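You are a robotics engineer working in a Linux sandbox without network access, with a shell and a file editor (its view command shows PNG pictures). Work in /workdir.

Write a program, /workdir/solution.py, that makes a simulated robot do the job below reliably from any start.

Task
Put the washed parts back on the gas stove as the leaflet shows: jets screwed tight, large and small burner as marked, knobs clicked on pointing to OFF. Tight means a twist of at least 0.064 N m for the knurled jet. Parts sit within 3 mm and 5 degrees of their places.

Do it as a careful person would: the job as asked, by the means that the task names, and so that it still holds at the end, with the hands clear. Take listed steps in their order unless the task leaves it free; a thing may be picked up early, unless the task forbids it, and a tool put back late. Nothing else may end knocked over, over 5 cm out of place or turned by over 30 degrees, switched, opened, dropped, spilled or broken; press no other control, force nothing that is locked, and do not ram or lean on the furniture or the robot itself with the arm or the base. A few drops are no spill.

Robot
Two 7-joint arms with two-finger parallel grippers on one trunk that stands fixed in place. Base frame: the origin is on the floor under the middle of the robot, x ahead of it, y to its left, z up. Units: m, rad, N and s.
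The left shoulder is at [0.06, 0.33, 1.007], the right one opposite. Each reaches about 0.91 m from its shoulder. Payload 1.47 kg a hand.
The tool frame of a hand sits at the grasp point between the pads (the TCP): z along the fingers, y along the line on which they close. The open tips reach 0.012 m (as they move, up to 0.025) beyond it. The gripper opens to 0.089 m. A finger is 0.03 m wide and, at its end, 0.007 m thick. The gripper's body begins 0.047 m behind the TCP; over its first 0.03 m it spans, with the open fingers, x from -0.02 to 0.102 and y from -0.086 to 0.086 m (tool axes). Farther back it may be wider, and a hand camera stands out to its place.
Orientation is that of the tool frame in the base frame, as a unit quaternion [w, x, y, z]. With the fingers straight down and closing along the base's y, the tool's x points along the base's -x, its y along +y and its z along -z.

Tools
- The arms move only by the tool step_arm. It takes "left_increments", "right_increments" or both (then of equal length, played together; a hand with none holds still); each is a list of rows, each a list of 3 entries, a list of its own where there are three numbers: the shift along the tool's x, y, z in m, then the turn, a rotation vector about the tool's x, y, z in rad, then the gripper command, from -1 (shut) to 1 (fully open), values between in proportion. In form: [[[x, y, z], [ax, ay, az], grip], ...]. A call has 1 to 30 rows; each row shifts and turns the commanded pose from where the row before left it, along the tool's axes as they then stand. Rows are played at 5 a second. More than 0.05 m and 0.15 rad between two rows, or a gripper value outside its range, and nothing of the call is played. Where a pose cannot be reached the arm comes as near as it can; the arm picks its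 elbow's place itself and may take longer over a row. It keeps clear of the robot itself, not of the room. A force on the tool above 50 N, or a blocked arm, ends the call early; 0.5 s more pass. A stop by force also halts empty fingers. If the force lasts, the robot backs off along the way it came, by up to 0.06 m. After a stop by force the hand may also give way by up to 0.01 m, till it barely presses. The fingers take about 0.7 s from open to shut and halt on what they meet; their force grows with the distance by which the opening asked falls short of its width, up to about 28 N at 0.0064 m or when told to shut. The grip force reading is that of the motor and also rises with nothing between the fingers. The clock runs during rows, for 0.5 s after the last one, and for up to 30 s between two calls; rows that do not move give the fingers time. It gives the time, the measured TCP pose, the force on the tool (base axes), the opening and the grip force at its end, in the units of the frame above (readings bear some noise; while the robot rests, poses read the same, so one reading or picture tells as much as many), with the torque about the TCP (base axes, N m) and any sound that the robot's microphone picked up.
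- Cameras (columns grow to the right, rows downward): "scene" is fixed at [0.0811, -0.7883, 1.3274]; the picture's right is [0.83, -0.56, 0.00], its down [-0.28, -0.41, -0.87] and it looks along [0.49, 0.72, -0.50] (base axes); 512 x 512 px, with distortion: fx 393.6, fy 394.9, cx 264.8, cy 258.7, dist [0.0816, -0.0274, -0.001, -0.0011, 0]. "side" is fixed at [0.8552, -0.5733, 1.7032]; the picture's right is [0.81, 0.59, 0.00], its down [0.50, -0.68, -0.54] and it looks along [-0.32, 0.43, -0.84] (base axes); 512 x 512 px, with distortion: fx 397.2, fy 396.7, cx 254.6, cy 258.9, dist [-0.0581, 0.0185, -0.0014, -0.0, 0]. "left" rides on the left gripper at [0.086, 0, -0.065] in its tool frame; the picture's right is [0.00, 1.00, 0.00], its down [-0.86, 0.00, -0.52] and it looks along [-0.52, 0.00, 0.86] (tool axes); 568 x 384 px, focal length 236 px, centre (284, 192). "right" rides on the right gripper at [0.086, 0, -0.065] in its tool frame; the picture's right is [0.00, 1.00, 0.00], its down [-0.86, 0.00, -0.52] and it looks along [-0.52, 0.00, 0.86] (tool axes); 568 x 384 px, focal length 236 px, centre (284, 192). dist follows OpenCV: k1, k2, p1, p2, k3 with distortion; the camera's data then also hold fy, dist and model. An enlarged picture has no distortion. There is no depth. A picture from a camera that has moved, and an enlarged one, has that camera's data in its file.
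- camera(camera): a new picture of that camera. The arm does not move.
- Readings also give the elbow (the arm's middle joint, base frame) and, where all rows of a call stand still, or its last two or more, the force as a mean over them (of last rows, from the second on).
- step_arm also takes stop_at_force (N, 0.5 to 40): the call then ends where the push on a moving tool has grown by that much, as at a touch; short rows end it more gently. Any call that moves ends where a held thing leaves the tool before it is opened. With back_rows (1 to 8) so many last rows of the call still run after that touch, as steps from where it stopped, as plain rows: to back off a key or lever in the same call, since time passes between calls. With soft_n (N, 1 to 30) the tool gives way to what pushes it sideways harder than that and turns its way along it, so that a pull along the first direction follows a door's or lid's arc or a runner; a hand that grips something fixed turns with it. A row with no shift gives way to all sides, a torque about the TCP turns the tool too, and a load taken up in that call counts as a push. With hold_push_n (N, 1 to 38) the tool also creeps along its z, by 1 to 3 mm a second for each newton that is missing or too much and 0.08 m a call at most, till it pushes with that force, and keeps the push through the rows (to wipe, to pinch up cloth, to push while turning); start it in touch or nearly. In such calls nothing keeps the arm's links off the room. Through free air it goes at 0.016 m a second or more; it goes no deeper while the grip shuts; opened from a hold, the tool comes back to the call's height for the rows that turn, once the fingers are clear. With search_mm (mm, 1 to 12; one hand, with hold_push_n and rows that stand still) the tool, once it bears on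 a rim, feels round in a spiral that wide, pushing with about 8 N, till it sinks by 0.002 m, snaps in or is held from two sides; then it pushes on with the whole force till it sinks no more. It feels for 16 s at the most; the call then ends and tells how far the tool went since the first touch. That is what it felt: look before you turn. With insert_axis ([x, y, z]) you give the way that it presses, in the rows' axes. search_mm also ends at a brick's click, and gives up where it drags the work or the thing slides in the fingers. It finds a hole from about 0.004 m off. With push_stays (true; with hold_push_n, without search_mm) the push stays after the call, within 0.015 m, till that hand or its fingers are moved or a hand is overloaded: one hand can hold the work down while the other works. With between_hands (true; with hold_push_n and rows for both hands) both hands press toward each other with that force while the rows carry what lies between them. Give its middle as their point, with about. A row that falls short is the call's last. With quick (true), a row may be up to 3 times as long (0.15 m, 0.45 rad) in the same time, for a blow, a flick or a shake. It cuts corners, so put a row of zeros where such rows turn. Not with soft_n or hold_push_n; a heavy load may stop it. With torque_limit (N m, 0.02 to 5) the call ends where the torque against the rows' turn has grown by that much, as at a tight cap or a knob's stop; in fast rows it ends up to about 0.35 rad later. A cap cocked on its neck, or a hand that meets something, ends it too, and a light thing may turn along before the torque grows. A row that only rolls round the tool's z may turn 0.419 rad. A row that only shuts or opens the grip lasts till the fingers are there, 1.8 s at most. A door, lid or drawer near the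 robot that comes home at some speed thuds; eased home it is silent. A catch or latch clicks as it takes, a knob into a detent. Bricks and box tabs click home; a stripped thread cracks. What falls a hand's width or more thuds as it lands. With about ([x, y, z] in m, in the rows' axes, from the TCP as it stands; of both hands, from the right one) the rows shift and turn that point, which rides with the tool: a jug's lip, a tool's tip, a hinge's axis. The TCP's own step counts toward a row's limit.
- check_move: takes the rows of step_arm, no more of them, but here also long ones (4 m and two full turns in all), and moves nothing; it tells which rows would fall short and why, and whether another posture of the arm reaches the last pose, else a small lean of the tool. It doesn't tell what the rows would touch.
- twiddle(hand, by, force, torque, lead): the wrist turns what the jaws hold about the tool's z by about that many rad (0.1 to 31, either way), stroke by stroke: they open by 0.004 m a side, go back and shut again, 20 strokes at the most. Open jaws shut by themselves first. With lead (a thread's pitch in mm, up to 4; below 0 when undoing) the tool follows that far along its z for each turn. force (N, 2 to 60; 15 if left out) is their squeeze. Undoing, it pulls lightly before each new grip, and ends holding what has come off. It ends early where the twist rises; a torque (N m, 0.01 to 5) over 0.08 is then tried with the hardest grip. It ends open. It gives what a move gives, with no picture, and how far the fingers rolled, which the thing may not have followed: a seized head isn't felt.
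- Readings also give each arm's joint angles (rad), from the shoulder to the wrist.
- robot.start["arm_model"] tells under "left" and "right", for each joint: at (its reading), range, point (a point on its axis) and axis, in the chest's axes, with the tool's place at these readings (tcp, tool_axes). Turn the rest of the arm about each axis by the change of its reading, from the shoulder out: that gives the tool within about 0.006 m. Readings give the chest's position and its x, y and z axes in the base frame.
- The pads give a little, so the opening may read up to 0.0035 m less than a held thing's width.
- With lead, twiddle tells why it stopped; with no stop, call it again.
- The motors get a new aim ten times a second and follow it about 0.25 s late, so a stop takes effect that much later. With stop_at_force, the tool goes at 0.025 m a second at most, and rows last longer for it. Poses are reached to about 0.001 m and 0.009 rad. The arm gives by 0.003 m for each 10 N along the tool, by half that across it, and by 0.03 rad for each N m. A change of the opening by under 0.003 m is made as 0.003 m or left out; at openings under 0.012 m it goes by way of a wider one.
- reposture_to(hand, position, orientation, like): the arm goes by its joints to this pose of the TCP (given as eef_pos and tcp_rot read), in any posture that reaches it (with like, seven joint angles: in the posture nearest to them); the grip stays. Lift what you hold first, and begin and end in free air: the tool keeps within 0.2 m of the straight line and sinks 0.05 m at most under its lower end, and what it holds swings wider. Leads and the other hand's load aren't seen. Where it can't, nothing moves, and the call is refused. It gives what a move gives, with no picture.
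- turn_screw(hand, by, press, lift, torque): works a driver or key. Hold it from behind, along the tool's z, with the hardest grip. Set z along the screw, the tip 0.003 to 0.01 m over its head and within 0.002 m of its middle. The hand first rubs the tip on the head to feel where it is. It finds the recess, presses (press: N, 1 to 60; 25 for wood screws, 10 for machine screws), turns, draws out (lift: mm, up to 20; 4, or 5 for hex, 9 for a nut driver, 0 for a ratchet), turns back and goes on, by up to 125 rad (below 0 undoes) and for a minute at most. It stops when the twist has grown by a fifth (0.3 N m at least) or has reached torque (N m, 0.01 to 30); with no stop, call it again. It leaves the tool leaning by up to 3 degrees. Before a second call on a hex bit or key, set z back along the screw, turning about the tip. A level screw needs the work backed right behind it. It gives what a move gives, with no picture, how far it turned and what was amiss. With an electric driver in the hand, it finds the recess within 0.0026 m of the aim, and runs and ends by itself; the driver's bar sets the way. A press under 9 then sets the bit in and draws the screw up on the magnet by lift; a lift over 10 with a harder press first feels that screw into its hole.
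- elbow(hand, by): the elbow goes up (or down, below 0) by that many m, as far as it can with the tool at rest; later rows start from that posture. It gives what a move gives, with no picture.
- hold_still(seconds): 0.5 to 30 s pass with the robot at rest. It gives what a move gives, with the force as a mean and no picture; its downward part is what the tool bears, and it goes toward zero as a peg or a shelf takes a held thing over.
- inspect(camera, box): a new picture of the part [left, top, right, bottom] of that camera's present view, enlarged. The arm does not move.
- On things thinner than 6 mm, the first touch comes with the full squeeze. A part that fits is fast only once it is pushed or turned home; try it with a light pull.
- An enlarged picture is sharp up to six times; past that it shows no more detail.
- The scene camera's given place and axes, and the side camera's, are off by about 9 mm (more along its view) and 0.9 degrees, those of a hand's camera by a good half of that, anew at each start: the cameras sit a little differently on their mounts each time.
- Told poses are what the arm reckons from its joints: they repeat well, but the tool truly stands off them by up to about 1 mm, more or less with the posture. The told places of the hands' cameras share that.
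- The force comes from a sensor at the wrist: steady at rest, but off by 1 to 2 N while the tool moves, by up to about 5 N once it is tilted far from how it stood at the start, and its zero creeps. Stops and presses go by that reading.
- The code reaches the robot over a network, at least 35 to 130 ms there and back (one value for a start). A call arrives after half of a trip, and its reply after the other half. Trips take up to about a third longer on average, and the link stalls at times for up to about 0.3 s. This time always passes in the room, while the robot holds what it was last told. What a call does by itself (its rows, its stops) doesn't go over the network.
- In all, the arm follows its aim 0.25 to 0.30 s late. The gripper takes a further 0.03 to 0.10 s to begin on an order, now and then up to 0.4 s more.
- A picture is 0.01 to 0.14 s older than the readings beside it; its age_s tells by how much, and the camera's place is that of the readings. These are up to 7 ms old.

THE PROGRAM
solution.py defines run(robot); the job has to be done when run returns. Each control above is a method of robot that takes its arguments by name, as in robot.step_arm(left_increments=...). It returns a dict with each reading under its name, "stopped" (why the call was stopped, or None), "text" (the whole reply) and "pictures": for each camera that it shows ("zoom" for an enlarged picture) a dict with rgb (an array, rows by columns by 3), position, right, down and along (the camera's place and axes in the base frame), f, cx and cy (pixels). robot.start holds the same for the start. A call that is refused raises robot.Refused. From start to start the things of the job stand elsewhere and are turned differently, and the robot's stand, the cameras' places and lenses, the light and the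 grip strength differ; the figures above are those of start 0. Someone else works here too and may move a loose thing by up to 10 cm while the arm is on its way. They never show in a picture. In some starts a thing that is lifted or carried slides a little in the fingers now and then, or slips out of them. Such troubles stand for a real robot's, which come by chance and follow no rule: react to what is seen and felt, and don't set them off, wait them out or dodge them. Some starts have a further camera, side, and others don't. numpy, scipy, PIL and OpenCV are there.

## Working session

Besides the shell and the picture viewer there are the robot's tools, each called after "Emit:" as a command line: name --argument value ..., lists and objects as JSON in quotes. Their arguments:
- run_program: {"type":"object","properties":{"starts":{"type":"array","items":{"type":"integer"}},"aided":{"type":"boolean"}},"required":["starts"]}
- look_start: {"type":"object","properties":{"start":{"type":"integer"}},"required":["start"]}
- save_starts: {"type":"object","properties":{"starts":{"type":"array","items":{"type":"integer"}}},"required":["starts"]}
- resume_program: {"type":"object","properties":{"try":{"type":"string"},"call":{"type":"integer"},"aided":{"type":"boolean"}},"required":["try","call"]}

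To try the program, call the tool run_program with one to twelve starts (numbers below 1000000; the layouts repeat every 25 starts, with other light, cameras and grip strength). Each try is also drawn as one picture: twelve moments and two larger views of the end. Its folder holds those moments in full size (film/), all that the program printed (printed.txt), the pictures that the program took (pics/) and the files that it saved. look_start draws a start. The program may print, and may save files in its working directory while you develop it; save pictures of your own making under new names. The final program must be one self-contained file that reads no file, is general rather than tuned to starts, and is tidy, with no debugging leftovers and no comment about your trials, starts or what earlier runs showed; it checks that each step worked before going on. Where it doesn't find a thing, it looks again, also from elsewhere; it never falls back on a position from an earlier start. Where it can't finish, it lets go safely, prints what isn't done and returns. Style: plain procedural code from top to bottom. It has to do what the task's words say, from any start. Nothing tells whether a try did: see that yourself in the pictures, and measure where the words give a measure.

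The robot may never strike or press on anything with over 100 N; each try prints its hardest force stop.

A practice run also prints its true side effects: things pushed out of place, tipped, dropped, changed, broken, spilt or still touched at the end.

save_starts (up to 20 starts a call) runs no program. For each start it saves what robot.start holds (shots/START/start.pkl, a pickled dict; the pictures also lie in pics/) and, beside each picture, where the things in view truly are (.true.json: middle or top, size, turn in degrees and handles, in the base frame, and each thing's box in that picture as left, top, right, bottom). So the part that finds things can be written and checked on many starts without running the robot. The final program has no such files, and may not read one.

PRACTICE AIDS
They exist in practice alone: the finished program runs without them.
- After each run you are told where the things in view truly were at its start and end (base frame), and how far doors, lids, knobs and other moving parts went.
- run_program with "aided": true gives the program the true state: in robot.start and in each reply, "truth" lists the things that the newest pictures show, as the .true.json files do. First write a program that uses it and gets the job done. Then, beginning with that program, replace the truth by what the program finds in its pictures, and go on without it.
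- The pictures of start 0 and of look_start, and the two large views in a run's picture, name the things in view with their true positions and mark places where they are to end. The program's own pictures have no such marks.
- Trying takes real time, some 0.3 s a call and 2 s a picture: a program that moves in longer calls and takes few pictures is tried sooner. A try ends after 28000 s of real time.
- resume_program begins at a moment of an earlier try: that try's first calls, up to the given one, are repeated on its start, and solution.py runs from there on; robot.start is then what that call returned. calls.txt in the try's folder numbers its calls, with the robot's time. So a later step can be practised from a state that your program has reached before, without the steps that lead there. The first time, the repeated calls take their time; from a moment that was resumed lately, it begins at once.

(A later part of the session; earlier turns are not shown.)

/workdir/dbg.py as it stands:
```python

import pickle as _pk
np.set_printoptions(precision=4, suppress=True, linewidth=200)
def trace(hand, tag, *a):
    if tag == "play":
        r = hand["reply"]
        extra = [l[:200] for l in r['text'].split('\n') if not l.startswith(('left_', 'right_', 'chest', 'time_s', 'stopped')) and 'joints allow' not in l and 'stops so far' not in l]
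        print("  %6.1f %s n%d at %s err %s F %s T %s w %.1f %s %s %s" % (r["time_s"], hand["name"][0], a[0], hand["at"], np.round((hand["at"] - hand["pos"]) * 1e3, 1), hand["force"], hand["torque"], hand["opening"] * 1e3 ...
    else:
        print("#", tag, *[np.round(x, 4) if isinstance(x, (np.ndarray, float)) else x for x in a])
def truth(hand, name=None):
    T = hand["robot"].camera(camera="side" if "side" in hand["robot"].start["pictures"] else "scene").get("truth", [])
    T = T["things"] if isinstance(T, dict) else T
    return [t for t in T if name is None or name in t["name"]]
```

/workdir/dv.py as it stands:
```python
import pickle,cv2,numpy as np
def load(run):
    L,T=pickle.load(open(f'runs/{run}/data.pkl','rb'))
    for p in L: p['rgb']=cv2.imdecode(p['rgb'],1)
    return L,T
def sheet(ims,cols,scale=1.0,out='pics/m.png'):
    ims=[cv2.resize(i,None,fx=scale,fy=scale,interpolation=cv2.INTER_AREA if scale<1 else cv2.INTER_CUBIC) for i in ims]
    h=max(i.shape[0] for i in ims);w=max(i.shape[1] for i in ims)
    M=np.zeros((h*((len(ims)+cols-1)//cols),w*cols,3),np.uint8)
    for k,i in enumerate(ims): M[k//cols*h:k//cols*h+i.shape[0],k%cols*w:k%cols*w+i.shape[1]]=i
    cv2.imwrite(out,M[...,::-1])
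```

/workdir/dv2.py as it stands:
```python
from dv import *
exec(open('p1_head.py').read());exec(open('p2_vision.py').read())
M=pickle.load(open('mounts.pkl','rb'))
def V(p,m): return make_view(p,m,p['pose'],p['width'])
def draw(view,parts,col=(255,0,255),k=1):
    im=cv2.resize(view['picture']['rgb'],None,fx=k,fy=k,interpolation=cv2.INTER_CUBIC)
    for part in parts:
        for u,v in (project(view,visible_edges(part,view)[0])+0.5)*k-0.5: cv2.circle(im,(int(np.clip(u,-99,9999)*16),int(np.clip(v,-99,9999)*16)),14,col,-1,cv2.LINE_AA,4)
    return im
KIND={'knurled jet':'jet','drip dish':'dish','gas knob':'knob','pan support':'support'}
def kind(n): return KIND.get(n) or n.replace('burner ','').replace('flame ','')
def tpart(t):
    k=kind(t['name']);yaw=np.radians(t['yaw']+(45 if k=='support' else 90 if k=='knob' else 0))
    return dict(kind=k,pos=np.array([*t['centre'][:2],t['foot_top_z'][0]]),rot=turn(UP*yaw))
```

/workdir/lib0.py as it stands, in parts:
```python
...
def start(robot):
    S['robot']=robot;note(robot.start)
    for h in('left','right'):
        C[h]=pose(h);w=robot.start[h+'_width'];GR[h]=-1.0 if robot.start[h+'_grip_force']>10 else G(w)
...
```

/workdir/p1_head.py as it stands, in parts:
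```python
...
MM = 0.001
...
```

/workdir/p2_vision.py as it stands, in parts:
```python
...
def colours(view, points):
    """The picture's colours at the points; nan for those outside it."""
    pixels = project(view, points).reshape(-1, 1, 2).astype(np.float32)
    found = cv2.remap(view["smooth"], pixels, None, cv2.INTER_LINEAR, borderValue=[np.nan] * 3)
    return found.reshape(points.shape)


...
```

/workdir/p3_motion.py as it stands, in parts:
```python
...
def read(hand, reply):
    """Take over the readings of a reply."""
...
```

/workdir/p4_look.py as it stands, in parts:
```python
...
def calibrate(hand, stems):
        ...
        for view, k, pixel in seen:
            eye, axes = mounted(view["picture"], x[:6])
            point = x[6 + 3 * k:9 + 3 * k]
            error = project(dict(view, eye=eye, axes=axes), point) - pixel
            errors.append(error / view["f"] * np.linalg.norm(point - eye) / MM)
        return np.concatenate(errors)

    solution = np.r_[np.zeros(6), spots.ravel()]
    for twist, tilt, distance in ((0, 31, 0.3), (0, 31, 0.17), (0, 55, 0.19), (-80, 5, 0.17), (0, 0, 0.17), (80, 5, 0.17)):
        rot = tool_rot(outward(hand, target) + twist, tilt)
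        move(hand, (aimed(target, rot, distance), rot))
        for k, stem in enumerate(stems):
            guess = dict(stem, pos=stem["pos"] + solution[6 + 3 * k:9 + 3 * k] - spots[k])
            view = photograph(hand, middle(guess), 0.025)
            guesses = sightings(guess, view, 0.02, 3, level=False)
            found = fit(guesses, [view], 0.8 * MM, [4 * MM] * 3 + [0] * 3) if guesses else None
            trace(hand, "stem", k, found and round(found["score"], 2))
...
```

View /workdir/start0/pics/000_side.png

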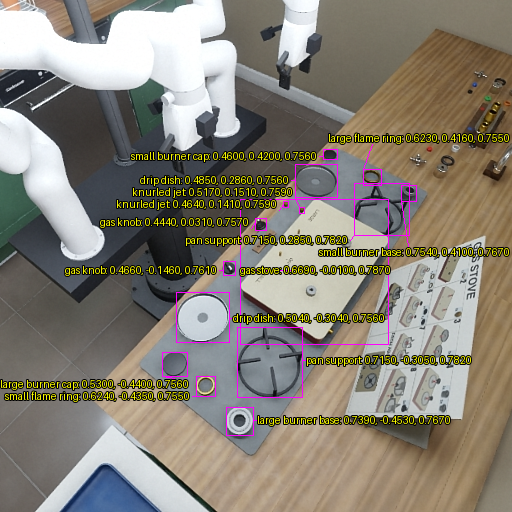

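```bash
cd /workdir && python - <<'E'
s=open('p4_look.py').read()
s=s.replace("((0, 31, 0.3), (0, 31, 0.17), (0, 55, 0.19), (-80, 5, 0.17), (0, 0, 0.17), (80, 5, 0.17))","((0, 31, 0.3), (0, 42, 0.18), (0, 0, 0.17), (-80, 5, 0.17), (80, 5, 0.17), (0, 15, 0.15))")
open('p4_look.py','w').write(s)
E
cat > mk.sh <<'E'
#!/bin/bash
# usage: mk.sh exp.py  (dev build)
cd /workdir && cat p1_head.py p2_vision.py p3_motion.py p4_look.py dbg.py "$@" > solution.py && python -c "import ast;ast.parse(open('solution.py').read())"
E
chmod +x mk.sh; ./mk.sh exp.py; python - <<'E'
import pickle
s=pickle.load(open('/workdir/shots/9/start.pkl','rb'))
for k,v in s['arm_model']['right'].items(): print(k,v)
print(s['right_joint angles'])
E
```

```text
at [0.45588, -0.05637, 0.09163, 1.90223, 0.00541, 1.29591, -2.59583]
range [[-3.05433, 3.05433], [-2.02458, 2.05949], [-3.05433, 3.05433], [-0.05236, 3.15905], [-3.05433, 3.05433], [-1.65806, 3.10669], [-3.05433, 3.05433]]
point [[0.06, -0.33, 0.0], [0.06, -0.33, 0.0], [0.0452, -0.3373, 0.2925], [0.0899, -0.31, 0.2955], [0.3894, -0.1275, 0.277], [0.3894, -0.1275, 0.277], [0.4543, -0.0881, 0.18]]
axis [[0.0, 0.0, 1.0], [-0.4403, 0.8979, 0.0], [-0.0506, -0.0248, 0.9984], [-0.5205, 0.8538, -0.0052], [0.8225, 0.4997, -0.2717], [-0.5193, 0.8546, 0.0], [-0.0003, -0.0002, -1.0]]
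slides [False, False, False, False, False, False, False]
tcp [0.4543, -0.0881, 0.0302]
tool_axes [[-1.0, -0.0003, 0.0003], [-0.0003, 1.0, -0.0002], [-0.0003, -0.0002, -1.0]]
[0.456, -0.056, 0.093, 1.902, 0.005, 1.297, -2.595]
```

Emit:
run_program --starts '[9]' --aided true

```text
start 9: the program ran to its end; ended at 153 s after 47 calls; force stops 0; side effects: none; picture: runs/010_start9/film.png
truly, at the start (base frame, m): gas stove middle [0.619, -0.01, 0.787], turned -90.0 degrees; drip dish middle [0.504, 0.298, 0.756], turned 86.0 degrees; large burner base middle [0.744, -0.456, 0.767], turned 73.0 degrees; large flame ring middle [0.618, 0.444, 0.755], turned -128.0 degrees; large burner cap middle [0.517, -0.464, 0.756], turned -17.0 degrees; pan support middle [0.665, 0.285, 0.782], turned -90.0 degrees; drip dish middle [0.445, -0.334, 0.756], turned -178.0 degrees; small burner base middle [0.695, 0.42, 0.767], turned -90.0 degrees; small flame ring middle [0.609, -0.429, 0.755], turned -179.0 degrees; small burner cap middle [0.48, 0.42, 0.756], turned -90.0 degrees; pan support middle [0.665, -0.305, 0.782], turned -90.0 degrees; knurled jet middle [0.448, 0.058, 0.759], turned -163.0 degrees; gas knob middle [0.41, -0.019, 0.761], turned 41.0 degrees; knurled jet middle [0.456, 0.184, 0.759], turned -34.0 degrees; gas knob middle [0.421, -0.151, 0.761], turned 50.0 degrees; draining board middle [0.58, -0.01, 0.748], turned -90.0 degrees
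truly, at the end (base frame, m): gas stove middle [0.619, -0.01, 0.787], turned -90.0 degrees; drip dish middle [0.504, 0.298, 0.756], turned 86.0 degrees; large burner base middle [0.744, -0.456, 0.767], turned 73.0 degrees; large flame ring middle [0.618, 0.444, 0.755], turned -128.0 degrees; large burner cap middle [0.517, -0.464, 0.756], turned -17.0 degrees; pan support middle [0.665, 0.285, 0.782], turned -90.0 degrees; drip dish middle [0.445, -0.334, 0.756], turned -178.0 degrees; small burner base middle [0.695, 0.42, 0.767], turned -90.0 degrees; small flame ring middle [0.609, -0.429, 0.755], turned -179.0 degrees; small burner cap middle [0.48, 0.42, 0.756], turned -90.0 degrees; pan support middle [0.665, -0.305, 0.782], turned -90.0 degrees; knurled jet middle [0.649, -0.102, 0.825], turned -169.0 degrees; gas knob middle [0.41, -0.019, 0.761], turned 41.0 degrees; knurled jet middle [0.456, 0.184, 0.759], turned -34.0 degrees; gas knob middle [0.421, -0.151, 0.761], turned 50.0 degrees; draining board middle [0.58, -0.01, 0.748], turned -90.0 degrees
[ 1., -0.,  0.],
       [ 0.,  1.,  0.],
       [-0., -0.,  1.]]), 'score': np.float64(0.725014204089493)}
{'kind': 'jet', 'pos': array([ 0.6493, -0.1016,  0.8489]), 'rot': array([[ 1.    ,  0.0003, -0.0056],
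       [-0.0003,  1.    ,  0.0058],
       [ 0.0056, -0.0058,  1.    ]]), 'score': np.float64(0.5584622853913085)} [-0.0005  0.0027  0.0339] [-0.0005  0.0003  0.0324]
mouth [ 0.649  -0.1006  0.8549]
    41.8 r n1 at [ 0.6495 -0.1006  0.8582] err [0.5 0.  0.3] F [0.1 0.3 0.5] T [-0.05  0.01  0.  ] w 14.9   
    44.0 r n12 at [ 0.649  -0.1016  0.8522] err [-0.  -1.   5.3] F [ 0.5 -0.3  0.3] T [-0.03  0.03  0.01] w 14.9 {'stop_at_force': 4} stopped in row 8 (right hand): the force on the tool changed by as much as  
depth [0.0366 0.9533 2.6972] [{'name': 'knurled jet', 'centre': [0.649, -0.102, 0.828], 'size': [0.015, 0.015, 0.018], 'yaw': 177.0, 'tilt': 0, 'foot_top_z': [0.82, 0.837]}, {'name': 'knurled jet', 'centre': [0.456, 0.184, 0.759], 'size': [0.015, 0.015, 0.018], 'yaw': -34.0, 'tilt': 0, 'foot_top_z': [0.75, 0.767]}]
    52.1 r n0 at [ 0.6483 -0.1012  0.8517] err [0. 0. 0.] F [-0.1  0.3 -0.1] T [-0.05 -0.02  0.  ] w 22.8 twiddle  fingers rolled: 3.142 | strokes: 2
None [([0.649, -0.102, 0.828], -3.0, 0), ([0.456, 0.184, 0.759], -34.0, 0)]
    77.1 r n0 at [ 0.6486 -0.1016  0.8509] err [0. 0. 0.] F [0.1 0.2 0.3] T [-0.04  0.    0.01] w 22.8 twiddle  fingers rolled: 3.142 | strokes: 3
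None [([0.649, -0.102, 0.827], 178.0, 0), ([0.456, 0.184, 0.759], -34.0, 0)]
    94.1 r n0 at [ 0.6487 -0.1017  0.8504] err [0. 0. 0.] F [ 0.4  0.3 -0.3] T [-0.05  0.06  0.01] w 22.8 twiddle  fingers rolled: 3.142 | strokes: 3
None [([0.649, -0.102, 0.827], -2.0, 0), ([0.456, 0.184, 0.759], -34.0, 0)]
   111.1 r n0 at [ 0.6488 -0.1016  0.8498] err [0. 0. 0.] F [-0.2  0.4  0.1] T [-0.06 -0.03  0.01] w 22.8 twiddle  fingers rolled: 3.142 | strokes: 3
None [([0.649, -0.102, 0.826], 178.0, 0), ([0.456, 0.184, 0.759], -34.0, 0)]
   128.7 r n0 at [ 0.6492 -0.1014  0.8493] err [0. 0. 0.] F [ 0.1  0.2 -0.1] T [-0.03  0.02  0.01] w 22.8 twiddle  fingers rolled: 3.142 | strokes: 3
None [([0.649, -0.102, 0.826], -1.0, 0), ([0.456, 0.184, 0.759], -34.0, 0)]
   152.5 r n0 at [ 0.6491 -0.1015  0.8491] err [0. 0. 0.] F [-0.2 -0.1 -0.1] T [ 0.01 -0.03  0.  ] w 22.8 twiddle the twist at the wrist rose to the torque asked for fingers rolled: 2.967 | strokes: 4
the twist at the wrist rose to the torque asked for [([0.649, -0.102, 0.825], -169.0, 0), ([0.456, 0.184, 0.759], -34.0, 0)]
```

```bash
cd /workdir && head -50 runs/010_start9/printed.txt | cut -c1-330; ls runs/010_start9/pics | tail -12
```

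```text
     5.2 l n22 at [0.4205 0.4499 1.0808] err [ 0.5 -0.1  0.8] F [ 0.1 -0.2  0. ] T [0.03 0.01 0.01] w 88.8   
    10.2 r n22 at [ 0.4201 -0.4503  1.0803] err [ 0.1 -0.3  0.3] F [0.5 0.1 0.1] T [-0.01  0.08  0.01] w 88.8   
    13.1 r n11 at [ 0.4901 -0.0325  1.015 ] err [-0.7 -0.2 -1. ] F [-0.1 -0.4  0.2] T [ 0.03 -0.01  0.03] w 88.8   
# stem 0 0.83
# stem 1 0.84
    15.2 r n4 at [ 0.4778 -0.0413  0.8867] err [-0.7 -0.5 -0.3] F [-0.1  0.   0.3] T [-0.02  0.   -0.01] w 88.8   
# stem 0 0.85
# stem 1 0.82
    17.8 r n6 at [ 0.5249 -0.0098  0.8963] err [ 0.2 -1.  -0.1] F [0.6 0.  0.2] T [-0.01  0.08  0.  ] w 88.8   
# stem 0 0.72
# stem 1 0.72
    21.3 r n11 at [ 0.5196 -0.0059  0.8964] err [0.1 0.6 0.1] F [0.2 0.1 0.4] T [-0.02  0.04  0.01] w 88.8   
# stem 0 0.81
# stem 1 0.69
    26.5 r n20 at [ 0.5247 -0.0143  0.8957] err [-0.4  0.2 -0.6] F [ 0.1 -0.2  0. ] T [0.02 0.01 0.01] w 88.8   
# stem 0 0.68
# stem 1 0.87
    30.1 r n11 at [ 0.502  -0.0241  0.875 ] err [-1.  -0.2  0. ] F [-0.3  0.   0.2] T [-0.02 -0.01 -0.01] w 88.8   
# stem 0 0.66
# stem 1 0.82
# mount [ 0.5022 -2.0656  1.3385] [-0.2173 -0.3241 -0.225 ] [ 0.5228 -0.057   0.8153  0.5235  0.0348  0.8151] [0.1066 0.0596 0.1109 0.0053 0.3383 0.0816 0.184  0.1575 0.2264 0.1465 0.1385 0.1891]
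[{'name': 'knurled jet', 'centre': [0.448, 0.058, 0.759], 'size': [0.015, 0.015, 0.018], 'yaw': -163.0, 'tilt': 0, 'foot_top_z': [0.75, 0.767]}, {'name': 'knurled jet', 'centre': [0.456, 0.184, 0.759], 'size': [0.015, 0.015, 0.018], 'yaw': -34.0, 'tilt': 0, 'foot_top_z': [0.75, 0.767]}]
    32.1 r n3 at [0.4485 0.0578 0.9002] err [ 0.5 -0.2  0.2] F [-0.2 -0.4 -0.1] T [ 0.04 -0.02  0.01] w 88.8   
    33.5 r n2 at [0.4482 0.0582 0.9001] err [0.  0.3 0. ] F [0.1 0.  0. ] T [0.   0.02 0.01] w 29.6   
    34.7 r n3 at [0.4479 0.0587 0.8101] err [-0.1  0.7  0.1] F [0.7 0.1 0.2] T [0.   0.09 0.01] w 29.6   
    36.5 r n6 at [0.4481 0.0585 0.7824] err [ 0.1  0.5 -0.1] F [0.4 0.1 0. ] T [-0.02  0.06  0.01] w 29.6 {'stop_at_force': 4}  
    37.8 r n2 at [0.4482 0.0585 0.7824] err [ 0.2  0.5 -0.1] F [0.4 0.1 0.1] T [0.   0.06 0.01] w 14.9   
    40.4 r n10 at [ 0.6489 -0.0989  0.8828] err [-0.1  1.1 -0.2] F [-0.1  0.3  0. ] T [-0.01 -0.02  0.01] w 14.9   
{'kind': 'post', 'pos': array([ 0.6495, -0.1033,  0.807 ]), 'rot': array([[ 1., -0.,  0.],
       [ 0.,  1.,  0.],
       [-0., -0.,  1.]]), 'score': np.float64(0.725014204089493)}
{'kind': 'jet', 'pos': array([ 0.6493, -0.1016,  0.8489]), 'rot': array([[ 1.    ,  0.0003, -0.0056],
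       [-0.0003,  1.    ,  0.0058],
       [ 0.0056, -0.0058,  1.    ]]), 'score': np.float64(0.5584622853913085)} [-0.0005  0.0027  0.0339] [-0.0005  0.0003  0.0324]
mouth [ 0.649  -0.1006  0.8549]
    41.8 r n1 at [ 0.6495 -0.1006  0.8582] err [0.5 0.  0.3] F [0.1 0.3 0.5] T [-0.05  0.01  0.  ] w 14.9   
    44.0 r n12 at [ 0.649  -0.1016  0.8522] err [-0.  -1.   5.3] F [ 0.5 -0.3  0.3] T [-0.03  0.03  0.01] w 14.9 {'stop_at_force': 4} stopped in row 8 (right hand): the force on the tool changed by as much as  
depth [0.0366 0.9533 2.6972] [{'name': 'knurled jet', 'centre': [0.649, -0.102, 0.828], 'size': [0.015, 0.015, 0.018], 'yaw': 177.0, 'tilt': 0, 'foot_top_z': [0.82, 0.837]}, {'name': 'knurled jet', 'centre': [0.456, 0.184, 0.759], 'size': [0.015, 0.015, 0.018], 'yaw': -34.0, 'tilt': 0, 'foot_top_z': [0.75, 0.767]}]
    52.1 r n0 at [ 0.6483 -0.1012  0.8517] err [0. 0. 0.] F [-0.1  0.3 -0.1] T [-0.05 -0.02  0.  ] w 22.8 twiddle  fingers rolled: 3.142 | strokes: 2
None [([0.649, -0.102, 0.828], -3.0, 0), ([0.456, 0.184, 0.759], -34.0, 0)]
    77.1 r n0 at [ 0.6486 -0.1016  0.8509] err [0. 0. 0.] F [0.1 0.2 0.3] T [-0.04  0.    0.01] w 22.8 twiddle  fingers rolled: 3.142 | strokes: 3
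None [([0.649, -0.102, 0.827], 178.0, 0), ([0.456, 0.184, 0.759], -34.0, 0)]
    94.1 r n0 at [ 0.6487 -0.1017  0.8504] err [0. 0. 0.] F [ 0.4  0.3 -0.3] T [-0.05  0.06  0.01] w 22.8 twiddle  fingers rolled: 3.142 | strokes: 3
None [([0.649, -0.102, 0.827], -2.0, 0), ([0.456, 0.184, 0.759], -34.0, 0)]
   111.1 r n0 at [ 0.6488 -0.1016  0.8498] err [0. 0. 0.] F [-0.2  0.4  0.1] T [-0.06 -0.03  0.01] w 22.8 twiddle  fingers rolled: 3.142 | strokes: 3
None [([0.649, -0.102, 0.826], 178.0, 0), ([0.456, 0.184, 0.759], -34.0, 0)]
   128.7 r n0 at [ 0.6492 -0.1014  0.8493] err [0. 0. 0.] F [ 0.1  0.2 -0.1] T [-0.03  0.02  0.01] w 22.8 twiddle  fingers rolled: 3.142 | strokes: 3
None [([0.649, -0.102, 0.826], -1.0, 0), ([0.456, 0.184, 0.759], -34.0, 0)]
   152.5 r n0 at [ 0.6491 -0.1015  0.8491] err [0. 0. 0.] F [-0.2 -0.1 -0.1] T [ 0.01 -0.03  0.  ] w 22.8 twiddle the twist at the wrist rose to the torque asked for fingers rolled: 2.967 | strokes: 4
the twist at the wrist rose to the torque asked for [([0.649, -0.102, 0.825], -169.0, 0), ([0.456, 0.184, 0.759], -34.0, 0)]
048_side.json
048_side.png
051_side.json
051_side.png
054_side.json
054_side.png
057_side.json
057_side.png
060_side.json
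060_side.png
061_zoom.json
061_zoom.png
```

```bash
cd /workdir && ls runs/010_start9/pics | head -80 | tr '\n' ' '; cat runs/010_start9/calls.txt | head -40 | cut -c1-150; python -c "
import pickle;M=pickle.load(open('mounts.pkl','rb'))
for k,v in M.items(): print(k,v)"
```

```text
000_left.json 000_left.png 000_right.json 000_right.png 000_scene.json 000_scene.png 000_side.json 000_side.png 001_side.json 001_side.png 007_zoom.json 007_zoom.png 008_zoom.json 008_zoom.png 011_zoom.json 011_zoom.png 012_zoom.json 012_zoom.png 014_zoom.json 014_zoom.png 015_zoom.json 015_zoom.png 018_zoom.json 018_zoom.png 019_zoom.json 019_zoom.png 022_zoom.json 022_zoom.png 023_zoom.json 023_zoom.png 025_zoom.json 025_zoom.png 026_zoom.json 026_zoom.png 027_side.json 027_side.png 036_zoom.json 036_zoom.png 037_zoom.json 037_zoom.png 041_side.json 041_side.png 042_zoom.json 042_zoom.png 045_side.json 045_side.png 048_side.json 048_side.png 051_side.json 051_side.png 054_side.json 054_side.png 057_side.json 057_side.png 060_side.json 060_side.png 061_zoom.json 061_zoom.png 1 0.1 s camera
2 5.2 s step_arm
3 10.2 s step_arm
4 13.1 s step_arm
5 13.2 s inspect
6 13.4 s inspect
7 15.2 s step_arm
8 15.3 s inspect
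9 15.6 s inspect
10 17.8 s step_arm
11 17.9 s inspect
12 18.2 s inspect
13 21.3 s step_arm
14 21.3 s inspect
15 21.6 s inspect
16 26.5 s step_arm
17 26.6 s inspect
18 26.9 s inspect
19 30.1 s step_arm
20 30.2 s inspect
21 30.5 s inspect
22 30.8 s camera
23 32.1 s step_arm
24 33.5 s step_arm
25 34.7 s step_arm
26 36.5 s step_arm
27 37.8 s step_arm
28 40.4 s step_arm
29 40.5 s inspect
30 40.7 s inspect
31 41.8 s step_arm
32 44.0 s step_arm
33 44.0 s camera
34 44.1 s inspect
35 52.1 s twiddle
36 52.2 s camera
37 77.1 s twiddle
38 77.2 s camera
39 94.1 s twiddle
40 94.2 s camera
(0, 'left') [-2.64064895e-03 -2.81933101e-03 -2.57084961e-03  8.61820655e-03
 -1.13823336e-02  6.54365833e-04  5.94685434e-01 -5.61255025e-02
  8.08465150e-01  5.94696850e-01  3.57338607e-02  8.08104087e-01]
(0, 'right') [-2.19198305e-03 -6.06170304e-04 -6.75179330e-03  6.69245759e-03
 -6.47231350e-03 -5.72040357e-04  5.94478322e-01 -5.45345813e-02
  8.08255859e-01  5.94250807e-01  3.71766931e-02  8.08429326e-01]
(1, 'left') [-1.29360659e-04  4.14011080e-04  3.61879230e-03 -8.53149323e-04
  3.18586593e-04 -2.08438747e-03  6.43366712e-01 -1.13410128e-01
  8.07223797e-01  6.43314407e-01 -2.15506240e-02  8.07987352e-01]
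(1, 'right') [-0.0045106  -0.00215875 -0.00232243  0.00105841 -0.00738256 -0.00748967
  0.6442922  -0.11293795  0.80716904  0.64460378 -0.02109532  0.8073387 ]
(3, 'left') [ 5.00812985e-03 -1.77161011e-04 -1.24039047e-03 -3.37119507e-03
  5.66843863e-03 -2.06128604e-03  6.44128448e-01 -1.55647377e-01
  8.08237463e-01  6.43803147e-01 -6.38034642e-02  8.08101874e-01]
(3, 'right') [-4.67447964e-04  3.64386336e-03 -4.26438030e-03 -2.59884945e-03
  6.81133538e-03 -1.25604857e-02  6.45008811e-01 -1.56999840e-01
  8.06285815e-01  6.45960449e-01 -6.52270899e-02  8.06664125e-01]
(4, 'left') [-6.99178681e-04 -4.96101485e-03 -4.10899236e-03  1.37176725e-02
 -1.41982581e-03  3.74825294e-03  5.94711744e-01 -1.05557714e-01
  8.08023380e-01  5.94242382e-01 -1.31715863e-02  8.07745496e-01]
(4, 'right') [ 1.25683429e-04  4.62463107e-04 -7.01236723e-03  1.14382431e-02
  1.84043451e-03 -2.49101378e-03  5.94215260e-01 -1.05006282e-01
  8.08034337e-01  5.95188949e-01 -1.33619008e-02  8.07911049e-01]
(8, 'left') [ 0.00280861 -0.00319787  0.00808257 -0.00492437 -0.00168784  0.00325783
  0.64453727 -0.10516715  0.80749052  0.64388839 -0.01303592  0.80779027]
(8, 'right') [ 9.77213810e-04 -1.96916780e-03 -2.48848135e-03  1.14363004e-03
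 -7.60304899e-04 -1.24229092e-03  6.44457783e-01 -1.03543013e-01
  8.08116028e-01  6.45080462e-01 -1.36853057e-02  8.07898481e-01]
(11, 'left') [-1.79446486e-03 -1.24541109e-03  2.67839123e-03 -4.71044660e-03
  1.48651489e-03  2.57567830e-04  5.40652901e-01 -9.42403447e-02
  8.08922230e-01  5.40923490e-01 -2.08871322e-03  8.08571077e-01]
(11, 'right') [-3.70778346e-03  8.50980821e-04 -4.78402031e-03  5.85488969e-06
  1.98887000e-03 -6.75862338e-03  5.40688910e-01 -9.35775248e-02
  8.08111553e-01  5.41557083e-01 -1.88444772e-03  8.08250131e-01]
```

```bash
cd /workdir && cat runs/010_start9/pics/037_zoom.json; python - <<'E'
from dv2 import *
import json
m=np.r_[np.array([0.5022,-2.0656,1.3385])*1e-3,np.radians([-0.2173,-0.3241,-0.225])]
ims=[]
for n,part in (('036',dict(kind='post',pos=np.array([0.6495,-0.1033,0.807]),rot=np.eye(3))),('037',dict(kind='jet',pos=np.array([0.6493,-0.1016,0.8489]),rot=np.eye(3))),('042',None),('061',None)):
    j=json.load(open(f'runs/010_start9/pics/{n}_zoom.json'));print(j)
    im=cv2.imread(f'runs/010_start9/pics/{n}_zoom.png')[...,::-1].copy()
    ims.append(im)
sheet(ims,2,1.0)
E
```

```text
{"position": [0.7308, -0.0723, 0.9467], "right": [0.3408, -0.9401, -0.001], "down": [-0.8054, -0.2925, 0.5155], "along": [-0.4849, -0.1749, -0.857], "f": 1229.2, "cx": 291.8, "cy": -123.3, "age_s": 0.032}{'position': [0.7304, -0.0712, 0.9471], 'right': [0.3427, -0.9395, -0.0], 'down': [-0.8056, -0.2938, 0.5143], 'along': [-0.4832, -0.1763, -0.8576], 'f': 1252.2, 'cx': 286.7, 'cy': 160.1, 'age_s': 0.054}
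{'position': [0.7308, -0.0723, 0.9467], 'right': [0.3408, -0.9401, -0.001], 'down': [-0.8054, -0.2925, 0.5155], 'along': [-0.4849, -0.1749, -0.857], 'f': 1229.2, 'cx': 291.8, 'cy': -123.3, 'age_s': 0.032}
{'position': [0.7305, -0.0734, 0.9162], 'right': [0.342, -0.9397, -0.0002], 'down': [-0.8053, -0.2932, 0.5154], 'along': [-0.4844, -0.1761, -0.8569], 'f': 943.6, 'cx': 280.0, 'cy': -8.0, 'age_s': 0.025}
{'position': [0.7263, -0.0636, 0.913], 'right': [0.4572, -0.8894, -0.0064], 'down': [-0.7602, -0.3944, 0.5162], 'along': [-0.4617, -0.2311, -0.8565], 'f': 915.0, 'cx': 276.2, 'cy': -19.4, 'age_s': 0.041}
```

View /workdir/pics/m.png

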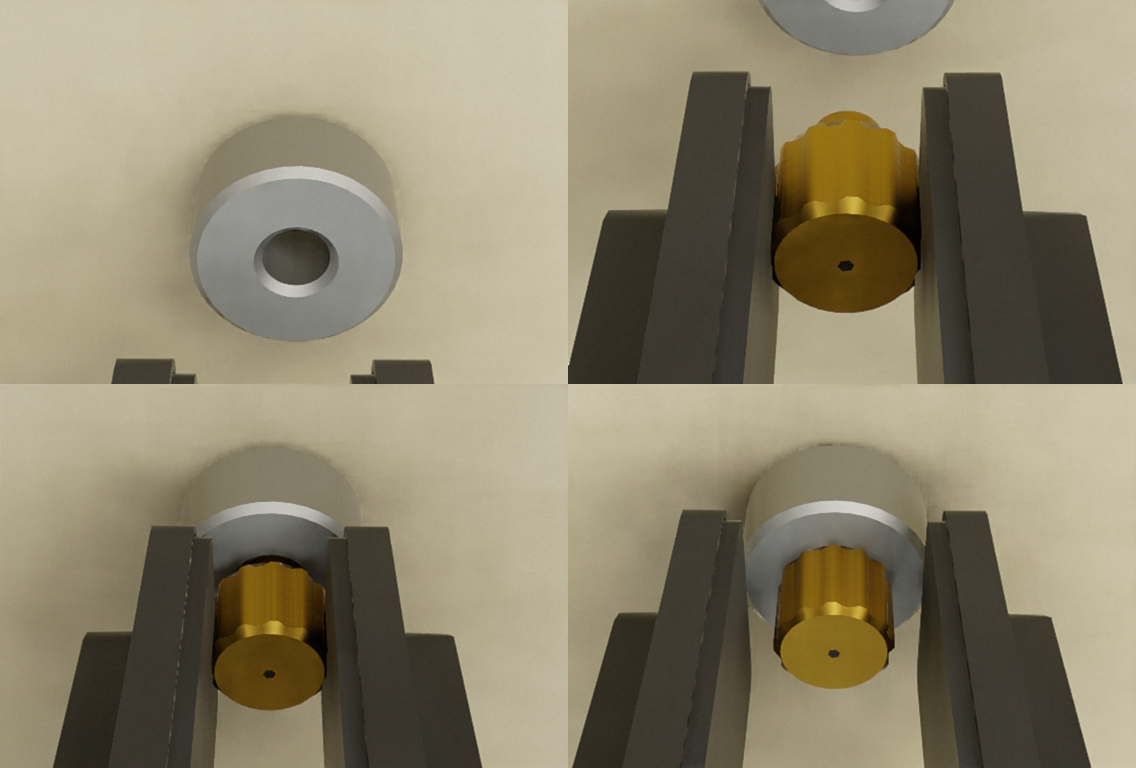

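```bash
cd /workdir && tail -5 runs/010_start9/calls.txt; cat > solution.py <<'E'
import numpy as np
def show(r,tag):
    print(tag,r['time_s'],r['right_eef_pos'],r['right_tcp_rot'],'F',r['right_wrist_force'],'T',r['right_wrist_torque'],r['right_width'],r['right_grip_force'],r['stopped'],[l for l in r['text'].split('\n') if not l.startswith(('left_','right_','chest','time_s','stopped'))])
def run(robot):
    print(list(robot.start.keys()))
    r=robot.hold_still(seconds=1);show(r,'rest')
    r=robot.step_arm(right_increments=[[[0,0,0],[0,0,0],-1]]*3);show(r,'shut')
    for i in range(14):
        r=robot.step_arm(right_increments=[[[0,0,0],[0,0,0.03],-1]]+[[[0,0,0],[0,0,0],-1]]*3)
        T=robot.camera(camera='side')['truth'];T=T['things'] if isinstance(T,dict) else T
        print(i,r['right_joint angles'][6],'F',r['right_wrist_force'],'T',r['right_wrist_torque'],r['right_width'],[t['yaw'] for t in T if 'jet' in t['name']][:1],[l for l in r['text'].split('\n') if 'sound' in l or 'hear' in l])
    r=robot.step_arm(right_increments=[[[0,0,0],[0,0,0.1],-1]]*8+[[[0,0,0],[0,0,0],-1]]*3);show(r,'more')
    r=robot.step_arm(right_increments=[[[0,0,0],[0,0,0],0]]*3);show(r,'open')
    r=robot.twiddle(hand='right',by=3.14,force=15,torque=2.0,lead=1.0);show(r,'tw')
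    r=robot.inspect(camera='right',box=[200,150,368,300]);print(list(r.keys()))
E
```

```text
43 128.7 s twiddle
44 128.7 s camera
45 152.5 s twiddle
46 152.5 s camera
47 152.6 s inspect
```

Emit:
resume_program --try "010_start9" --call 45 --aided true

```text
start 9: the program ran to its end; ended at 206 s after 34 calls; force stops 0; side effects: none; picture: runs/011_start9/film.png
truly, at the start (base frame, m): gas stove middle [0.619, -0.01, 0.787], turned -90.0 degrees; drip dish middle [0.504, 0.298, 0.756], turned 86.0 degrees; large burner base middle [0.744, -0.456, 0.767], turned 73.0 degrees; large flame ring middle [0.618, 0.444, 0.755], turned -128.0 degrees; large burner cap middle [0.517, -0.464, 0.756], turned -17.0 degrees; pan support middle [0.665, 0.285, 0.782], turned -90.0 degrees; drip dish middle [0.445, -0.334, 0.756], turned -178.0 degrees; small burner base middle [0.695, 0.42, 0.767], turned -90.0 degrees; small flame ring middle [0.609, -0.429, 0.755], turned -179.0 degrees; small burner cap middle [0.48, 0.42, 0.756], turned -90.0 degrees; pan support middle [0.665, -0.305, 0.782], turned -90.0 degrees; knurled jet middle [0.448, 0.058, 0.759], turned -163.0 degrees; gas knob middle [0.41, -0.019, 0.761], turned 41.0 degrees; knurled jet middle [0.456, 0.184, 0.759], turned -34.0 degrees; gas knob middle [0.421, -0.151, 0.761], turned 50.0 degrees; draining board middle [0.58, -0.01, 0.748], turned -90.0 degrees
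truly, at the end (base frame, m): gas stove middle [0.619, -0.01, 0.787], turned -90.0 degrees; drip dish middle [0.504, 0.298, 0.756], turned 86.0 degrees; large burner base middle [0.744, -0.456, 0.767], turned 73.0 degrees; large flame ring middle [0.618, 0.444, 0.755], turned -128.0 degrees; large burner cap middle [0.517, -0.464, 0.756], turned -17.0 degrees; pan support middle [0.665, 0.285, 0.782], turned -90.0 degrees; drip dish middle [0.445, -0.334, 0.756], turned -178.0 degrees; small burner base middle [0.695, 0.42, 0.767], turned -90.0 degrees; small flame ring middle [0.609, -0.429, 0.755], turned -179.0 degrees; small burner cap middle [0.48, 0.42, 0.756], turned -90.0 degrees; pan support middle [0.665, -0.305, 0.782], turned -90.0 degrees; knurled jet middle [0.649, -0.102, 0.825], turned 177.0 degrees; gas knob middle [0.41, -0.019, 0.761], turned 41.0 degrees; knurled jet middle [0.456, 0.184, 0.759], turned -34.0 degrees; gas knob middle [0.421, -0.151, 0.761], turned 50.0 degrees; draining board middle [0.58, -0.01, 0.748], turned -90.0 degrees
['stopped', 'text', 'time_s', 'left_eef_pos', 'left_tcp_rot', 'left_wrist_force', 'left_mean force', 'left_wrist_torque', 'left_width', 'left_grip_force', 'left_joint angles', 'left_elbow', 'right_eef_pos', 'right_tcp_rot', 'right_wrist_force', 'right_mean force', 'right_wrist_torque', 'right_width', 'right_grip_force', 'right_joint angles', 'right_elbow', 'chest position', 'chest axes', 'fingers rolled', 'strokes', 'truth', 'pictures', 'arm_model']
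rest 154.0 [0.649, -0.1016, 0.8491] [-0.003, 0.972, 0.235, 0.0] F [-0.2, 0.0, -0.1] T [0.0, -0.03, 0.0] 0.0228 0.0 None []
shut 155.4 [0.649, -0.1016, 0.8491] [-0.003, 0.972, 0.235, 0.0] F [-0.1, -0.2, -0.1] T [0.0, -0.02, 0.0] 0.0149 27.8 None ["right joints allow a turn about the tool's z of: [3.491, -3.316]"]
0 -0.037 F [0.2, 0.2, 0.2] T [-0.06, 0.0, 0.03] 0.0149 [-170.0] []
1 -0.012 F [0.2, 0.3, 0.2] T [-0.04, 0.02, 0.02] 0.0149 [-171.0] []
2 0.019 F [0.0, 0.0, 0.3] T [0.01, 0.01, 0.07] 0.0149 [-172.0] []
3 0.042 F [0.5, 0.3, 0.2] T [-0.04, 0.06, 0.06] 0.0149 [-173.0] []
4 0.07 F [0.3, -0.1, 0.3] T [0.01, 0.04, 0.05] 0.0149 [-174.0] []
5 0.099 F [0.2, -0.2, 0.2] T [0.02, 0.04, 0.08] 0.0149 [-175.0] []
6 0.126 F [0.2, -0.1, -0.1] T [-0.01, 0.03, 0.1] 0.0149 [-176.0] []
7 0.155 F [0.3, -0.2, 0.0] T [0.03, 0.03, 0.1] 0.0149 [-178.0] []
8 0.18 F [0.1, -0.3, -0.1] T [0.02, 0.01, 0.1] 0.0149 [-179.0] []
9 0.211 F [0.5, -0.2, 0.2] T [0.02, 0.0, 0.1] 0.0149 [180.0] []
10 0.243 F [0.1, -0.1, 0.0] T [0.0, 0.01, 0.11] 0.0149 [178.0] []
11 0.264 F [0.0, -0.3, 0.3] T [0.07, 0.0, 0.08] 0.0149 [177.0] []
12 0.291 F [0.0, 0.2, 0.3] T [-0.05, 0.02, 0.11] 0.0149 [177.0] []
13 0.323 F [0.1, -0.1, 0.0] T [0.04, 0.02, 0.11] 0.0149 [177.0] []
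more 179.0 [0.6491, -0.1019, 0.849] [-0.004, 0.932, -0.363, 0.0] F [0.1, -0.4, 0.0] T [-0.03, 0.0, 0.16] 0.0149 27.7 None ["right joints allow a turn about the tool's z of: [2.269, -4.538]"]
open 180.6 [0.649, -0.1017, 0.849] [-0.004, 0.932, -0.363, 0.0] F [-0.3, 0.0, 0.0] T [0.0, -0.03, 0.01] 0.0444 0.0 None ["right joints allow a turn about the tool's z of: [2.269, -4.538]"]
tw 205.8 [0.6489, -0.1017, 0.8491] [-0.002, 0.929, -0.369, 0.0] F [-0.1, 0.1, 0.1] T [-0.01, -0.01, 0.02] 0.0224 0.1 None ['fingers rolled: 3.142', 'strokes: 4']
['stopped', 'text', '2.56 times; it has an f, cx and cy of its own', 'truth', 'pictures']
```

```bash
cd /workdir
python - <<'E'
from dv import *
ims=[]
for n in (0,8,11):
    L,T=load(f'007_start{n}')
    if n==0: print([(p['tag'],p.get('hand'),np.round(p['position'],2).tolist()) for p in L][:40])
    ims+=[p['rgb'] for p in L if p['tag']=='survey'][:4]
sheet(ims,4,0.7)
E
```

```text
[('survey', 'left', [0.5, 0.38, 1.12]), ('survey2', 'left', [0.5, 0.38, 1.12]), ('survey', 'left', [0.74, 0.38, 1.12]), ('survey2', 'left', [0.74, 0.38, 1.12]), ('survey', 'left', [0.74, 0.06, 1.12]), ('survey2', 'left', [0.74, 0.06, 1.12]), ('survey', 'left', [0.5, 0.06, 1.12]), ('survey2', 'left', [0.5, 0.06, 1.12]), ('stem0', 'left', [0.57, -0.01, 1.12]), ('stem1', 'left', [0.57, -0.01, 1.12]), ('stem0', 'left', [0.57, -0.01, 0.99]), ('stem1', 'left', [0.57, -0.01, 0.99]), ('fingers', 'left', [0.57, -0.01, 0.99]), ('stem0', 'left', [0.64, -0.06, 0.97]), ('stem1', 'left', [0.64, -0.06, 0.97]), ('stem0', 'left', [0.62, 0.04, 0.98]), ('stem1', 'left', [0.62, 0.04, 0.98]), ('stem0', 'left', [0.54, -0.08, 0.98]), ('stem1', 'left', [0.54, -0.08, 0.98]), ('stem0', 'left', [0.51, 0.03, 1.0]), ('stem1', 'left', [0.51, 0.03, 1.0]), ('post', 'left', [0.72, 0.05, 0.98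]), ('post', 'left', [0.71, 0.07, 0.99]), ('drip dish@1', 'left', [0.48, 0.29, 1.05]), ('drip dish@1', 'left', [0.62, 0.27, 0.99]), ('large flame ring@3', 'left', [0.62, 0.42, 0.97]), ('large flame ring@3', 'left', [0.71, 0.43, 0.92]), ('pan support@5', 'left', [0.71, 0.28, 1.08]), ('pan support@5', 'left', [0.75, 0.28, 1.07]), ('small burner base@7', 'left', [0.75, 0.41, 0.99]), ('small burner base@7', 'left', [0.78, 0.41, 0.98]), ('small burner cap@9', 'left', [0.46, 0.42, 0.98]), ('small burner cap@9', 'left', [0.56, 0.44, 0.92]), ('knurled jet@11', 'left', [0.52, 0.15, 0.98]), ('knurled jet@11', 'left', [0.61, 0.11, 0.92]), ('gas knob@12', 'left', [0.44, 0.03, 0.98]), ('gas knob@12', 'left', [0.52, -0.03, 0.92]), ('knurled jet@13', 'left', [0.46, 0.14, 0.98]), ('knurled jet@13', 'left', [0.55, 0.1, 0.92]), ('survey', 'right', [0.5, -0.5, 1.12])]
```

View /workdir/pics/m.png

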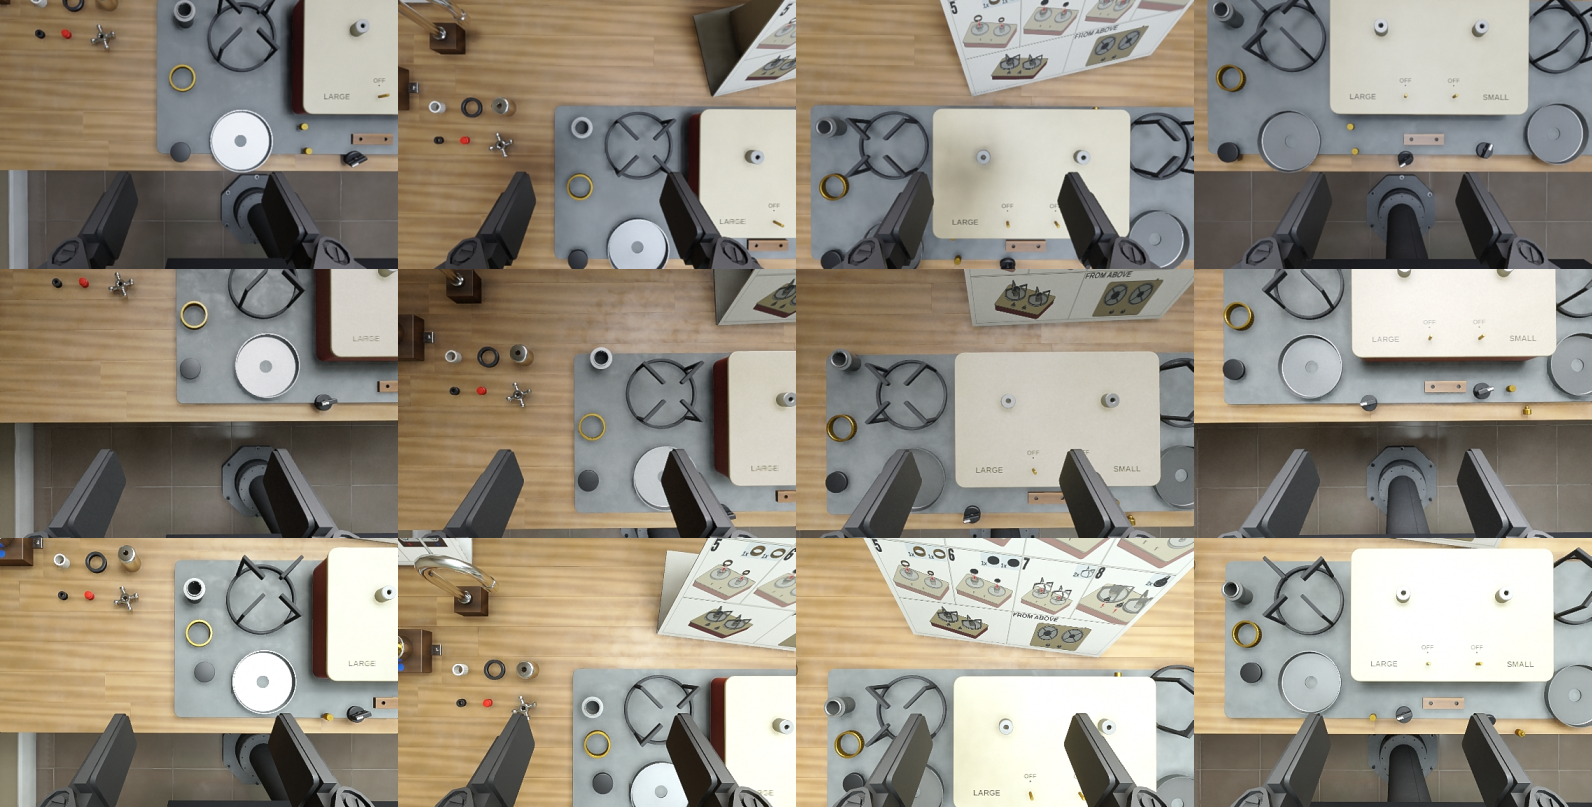

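```bash
cd /workdir && cat > col.py <<'E'
from dv2 import *
import collections,time
SK={'jet':(3,11),'large ring':(26.5,11),'small ring':(19.5,11),'large cap':(15,11.7),'small cap':(11,11.7),'knob':(13,8),'support':(72.5,8),'large base':(26,30),'small base':(19,30),'dish':(40,4)}
S=collections.defaultdict(list)
for n in (0,1,3,4,8,11):
    L,T=load(f'007_start{n}')
    T=T['things'] if isinstance(T,dict) else T
    for p in L:
        if not(p['tag']=='survey2' or '@' in p['tag']): continue
        v=V(p,M[n,p['hand']][:6])
        med=np.median(v['smooth'].reshape(-1,3),axis=0)
        for t in T:
            k=kind(t['name'])
            if k not in SK or t['tilt']>3: continue
            if '@' in p['tag'] and not p['tag'].startswith(t['name']): continue
            part=tpart(t);a=np.linspace(0,6.28,24);r,h=SK[k]
            c=colours(v,part['pos']+np.c_[r*np.cos(a),r*np.sin(a),a*0+h]*MM)
            if np.isnan(c).any(): continue
            c=np.median(c,axis=0)
            S[k.split()[-1]].append([c.mean(),c.mean()/med.mean(),(c[1]-0.55*c[0]-0.45*c[2])/c.mean(),(c[0]-c[2])/c.mean()])
        if p['tag']=='survey2':
            b=[t for t in T if 'board' in t['name']][0]['centre']
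            for nm,pts in(('wood',[[b[0]+0.19,y,0.74] for y in(-0.45,0.45)]+[[b[0]-0.19,y,0.74] for y in(-0.3,0.3)]),('copper',[[b[0]-0.14,b[1],0.756]]),('mat',[[b[0]-0.1,b[1]+y,0.75] for y in(-0.2,0.2)]),('top',[[b[0]+0.06,b[1],0.808]])):
                for c in colours(v,np.array(pts)):
                    if not np.isnan(c).any(): S[nm].append([c.mean(),c.mean()/med.mean(),(c[1]-0.55*c[0]-0.45*c[2])/c.mean(),(c[0]-c[2])/c.mean()])
np.set_printoptions(precision=2,suppress=True,linewidth=200)
for k,a in S.items(): print('%-8s'%k,len(a),*[np.percentile(np.array(a)[:,i],[0,5,50,95,100]) for i in range(4)])
E
python col.py
```

```text
Traceback (most recent call last):
  File "/workdir/col.py", line 22, in <module>
    b=[t for t in T if 'board' in t['name']][0]['centre']
      ~~~~~~~~~~~~~~~~~~~~~~~~~~~~~~~~~~~~~~^^^
IndexError: list index out of range
```

```bash
cd /workdir && sed -i "s/    T=T\['things'\] if isinstance(T,dict) else T/    import tr;T=tr.truth(n)/" col.py && python col.py
```

```text
Traceback (most recent call last):
  File "/workdir/col.py", line 22, in <module>
    b=[t for t in T if 'board' in t['name']][0]['centre']
      ~~~~~~~~~~~~~~~~~~~~~~~~~~~~~~~~~~~~~~^^^
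IndexError: list index out of range
```

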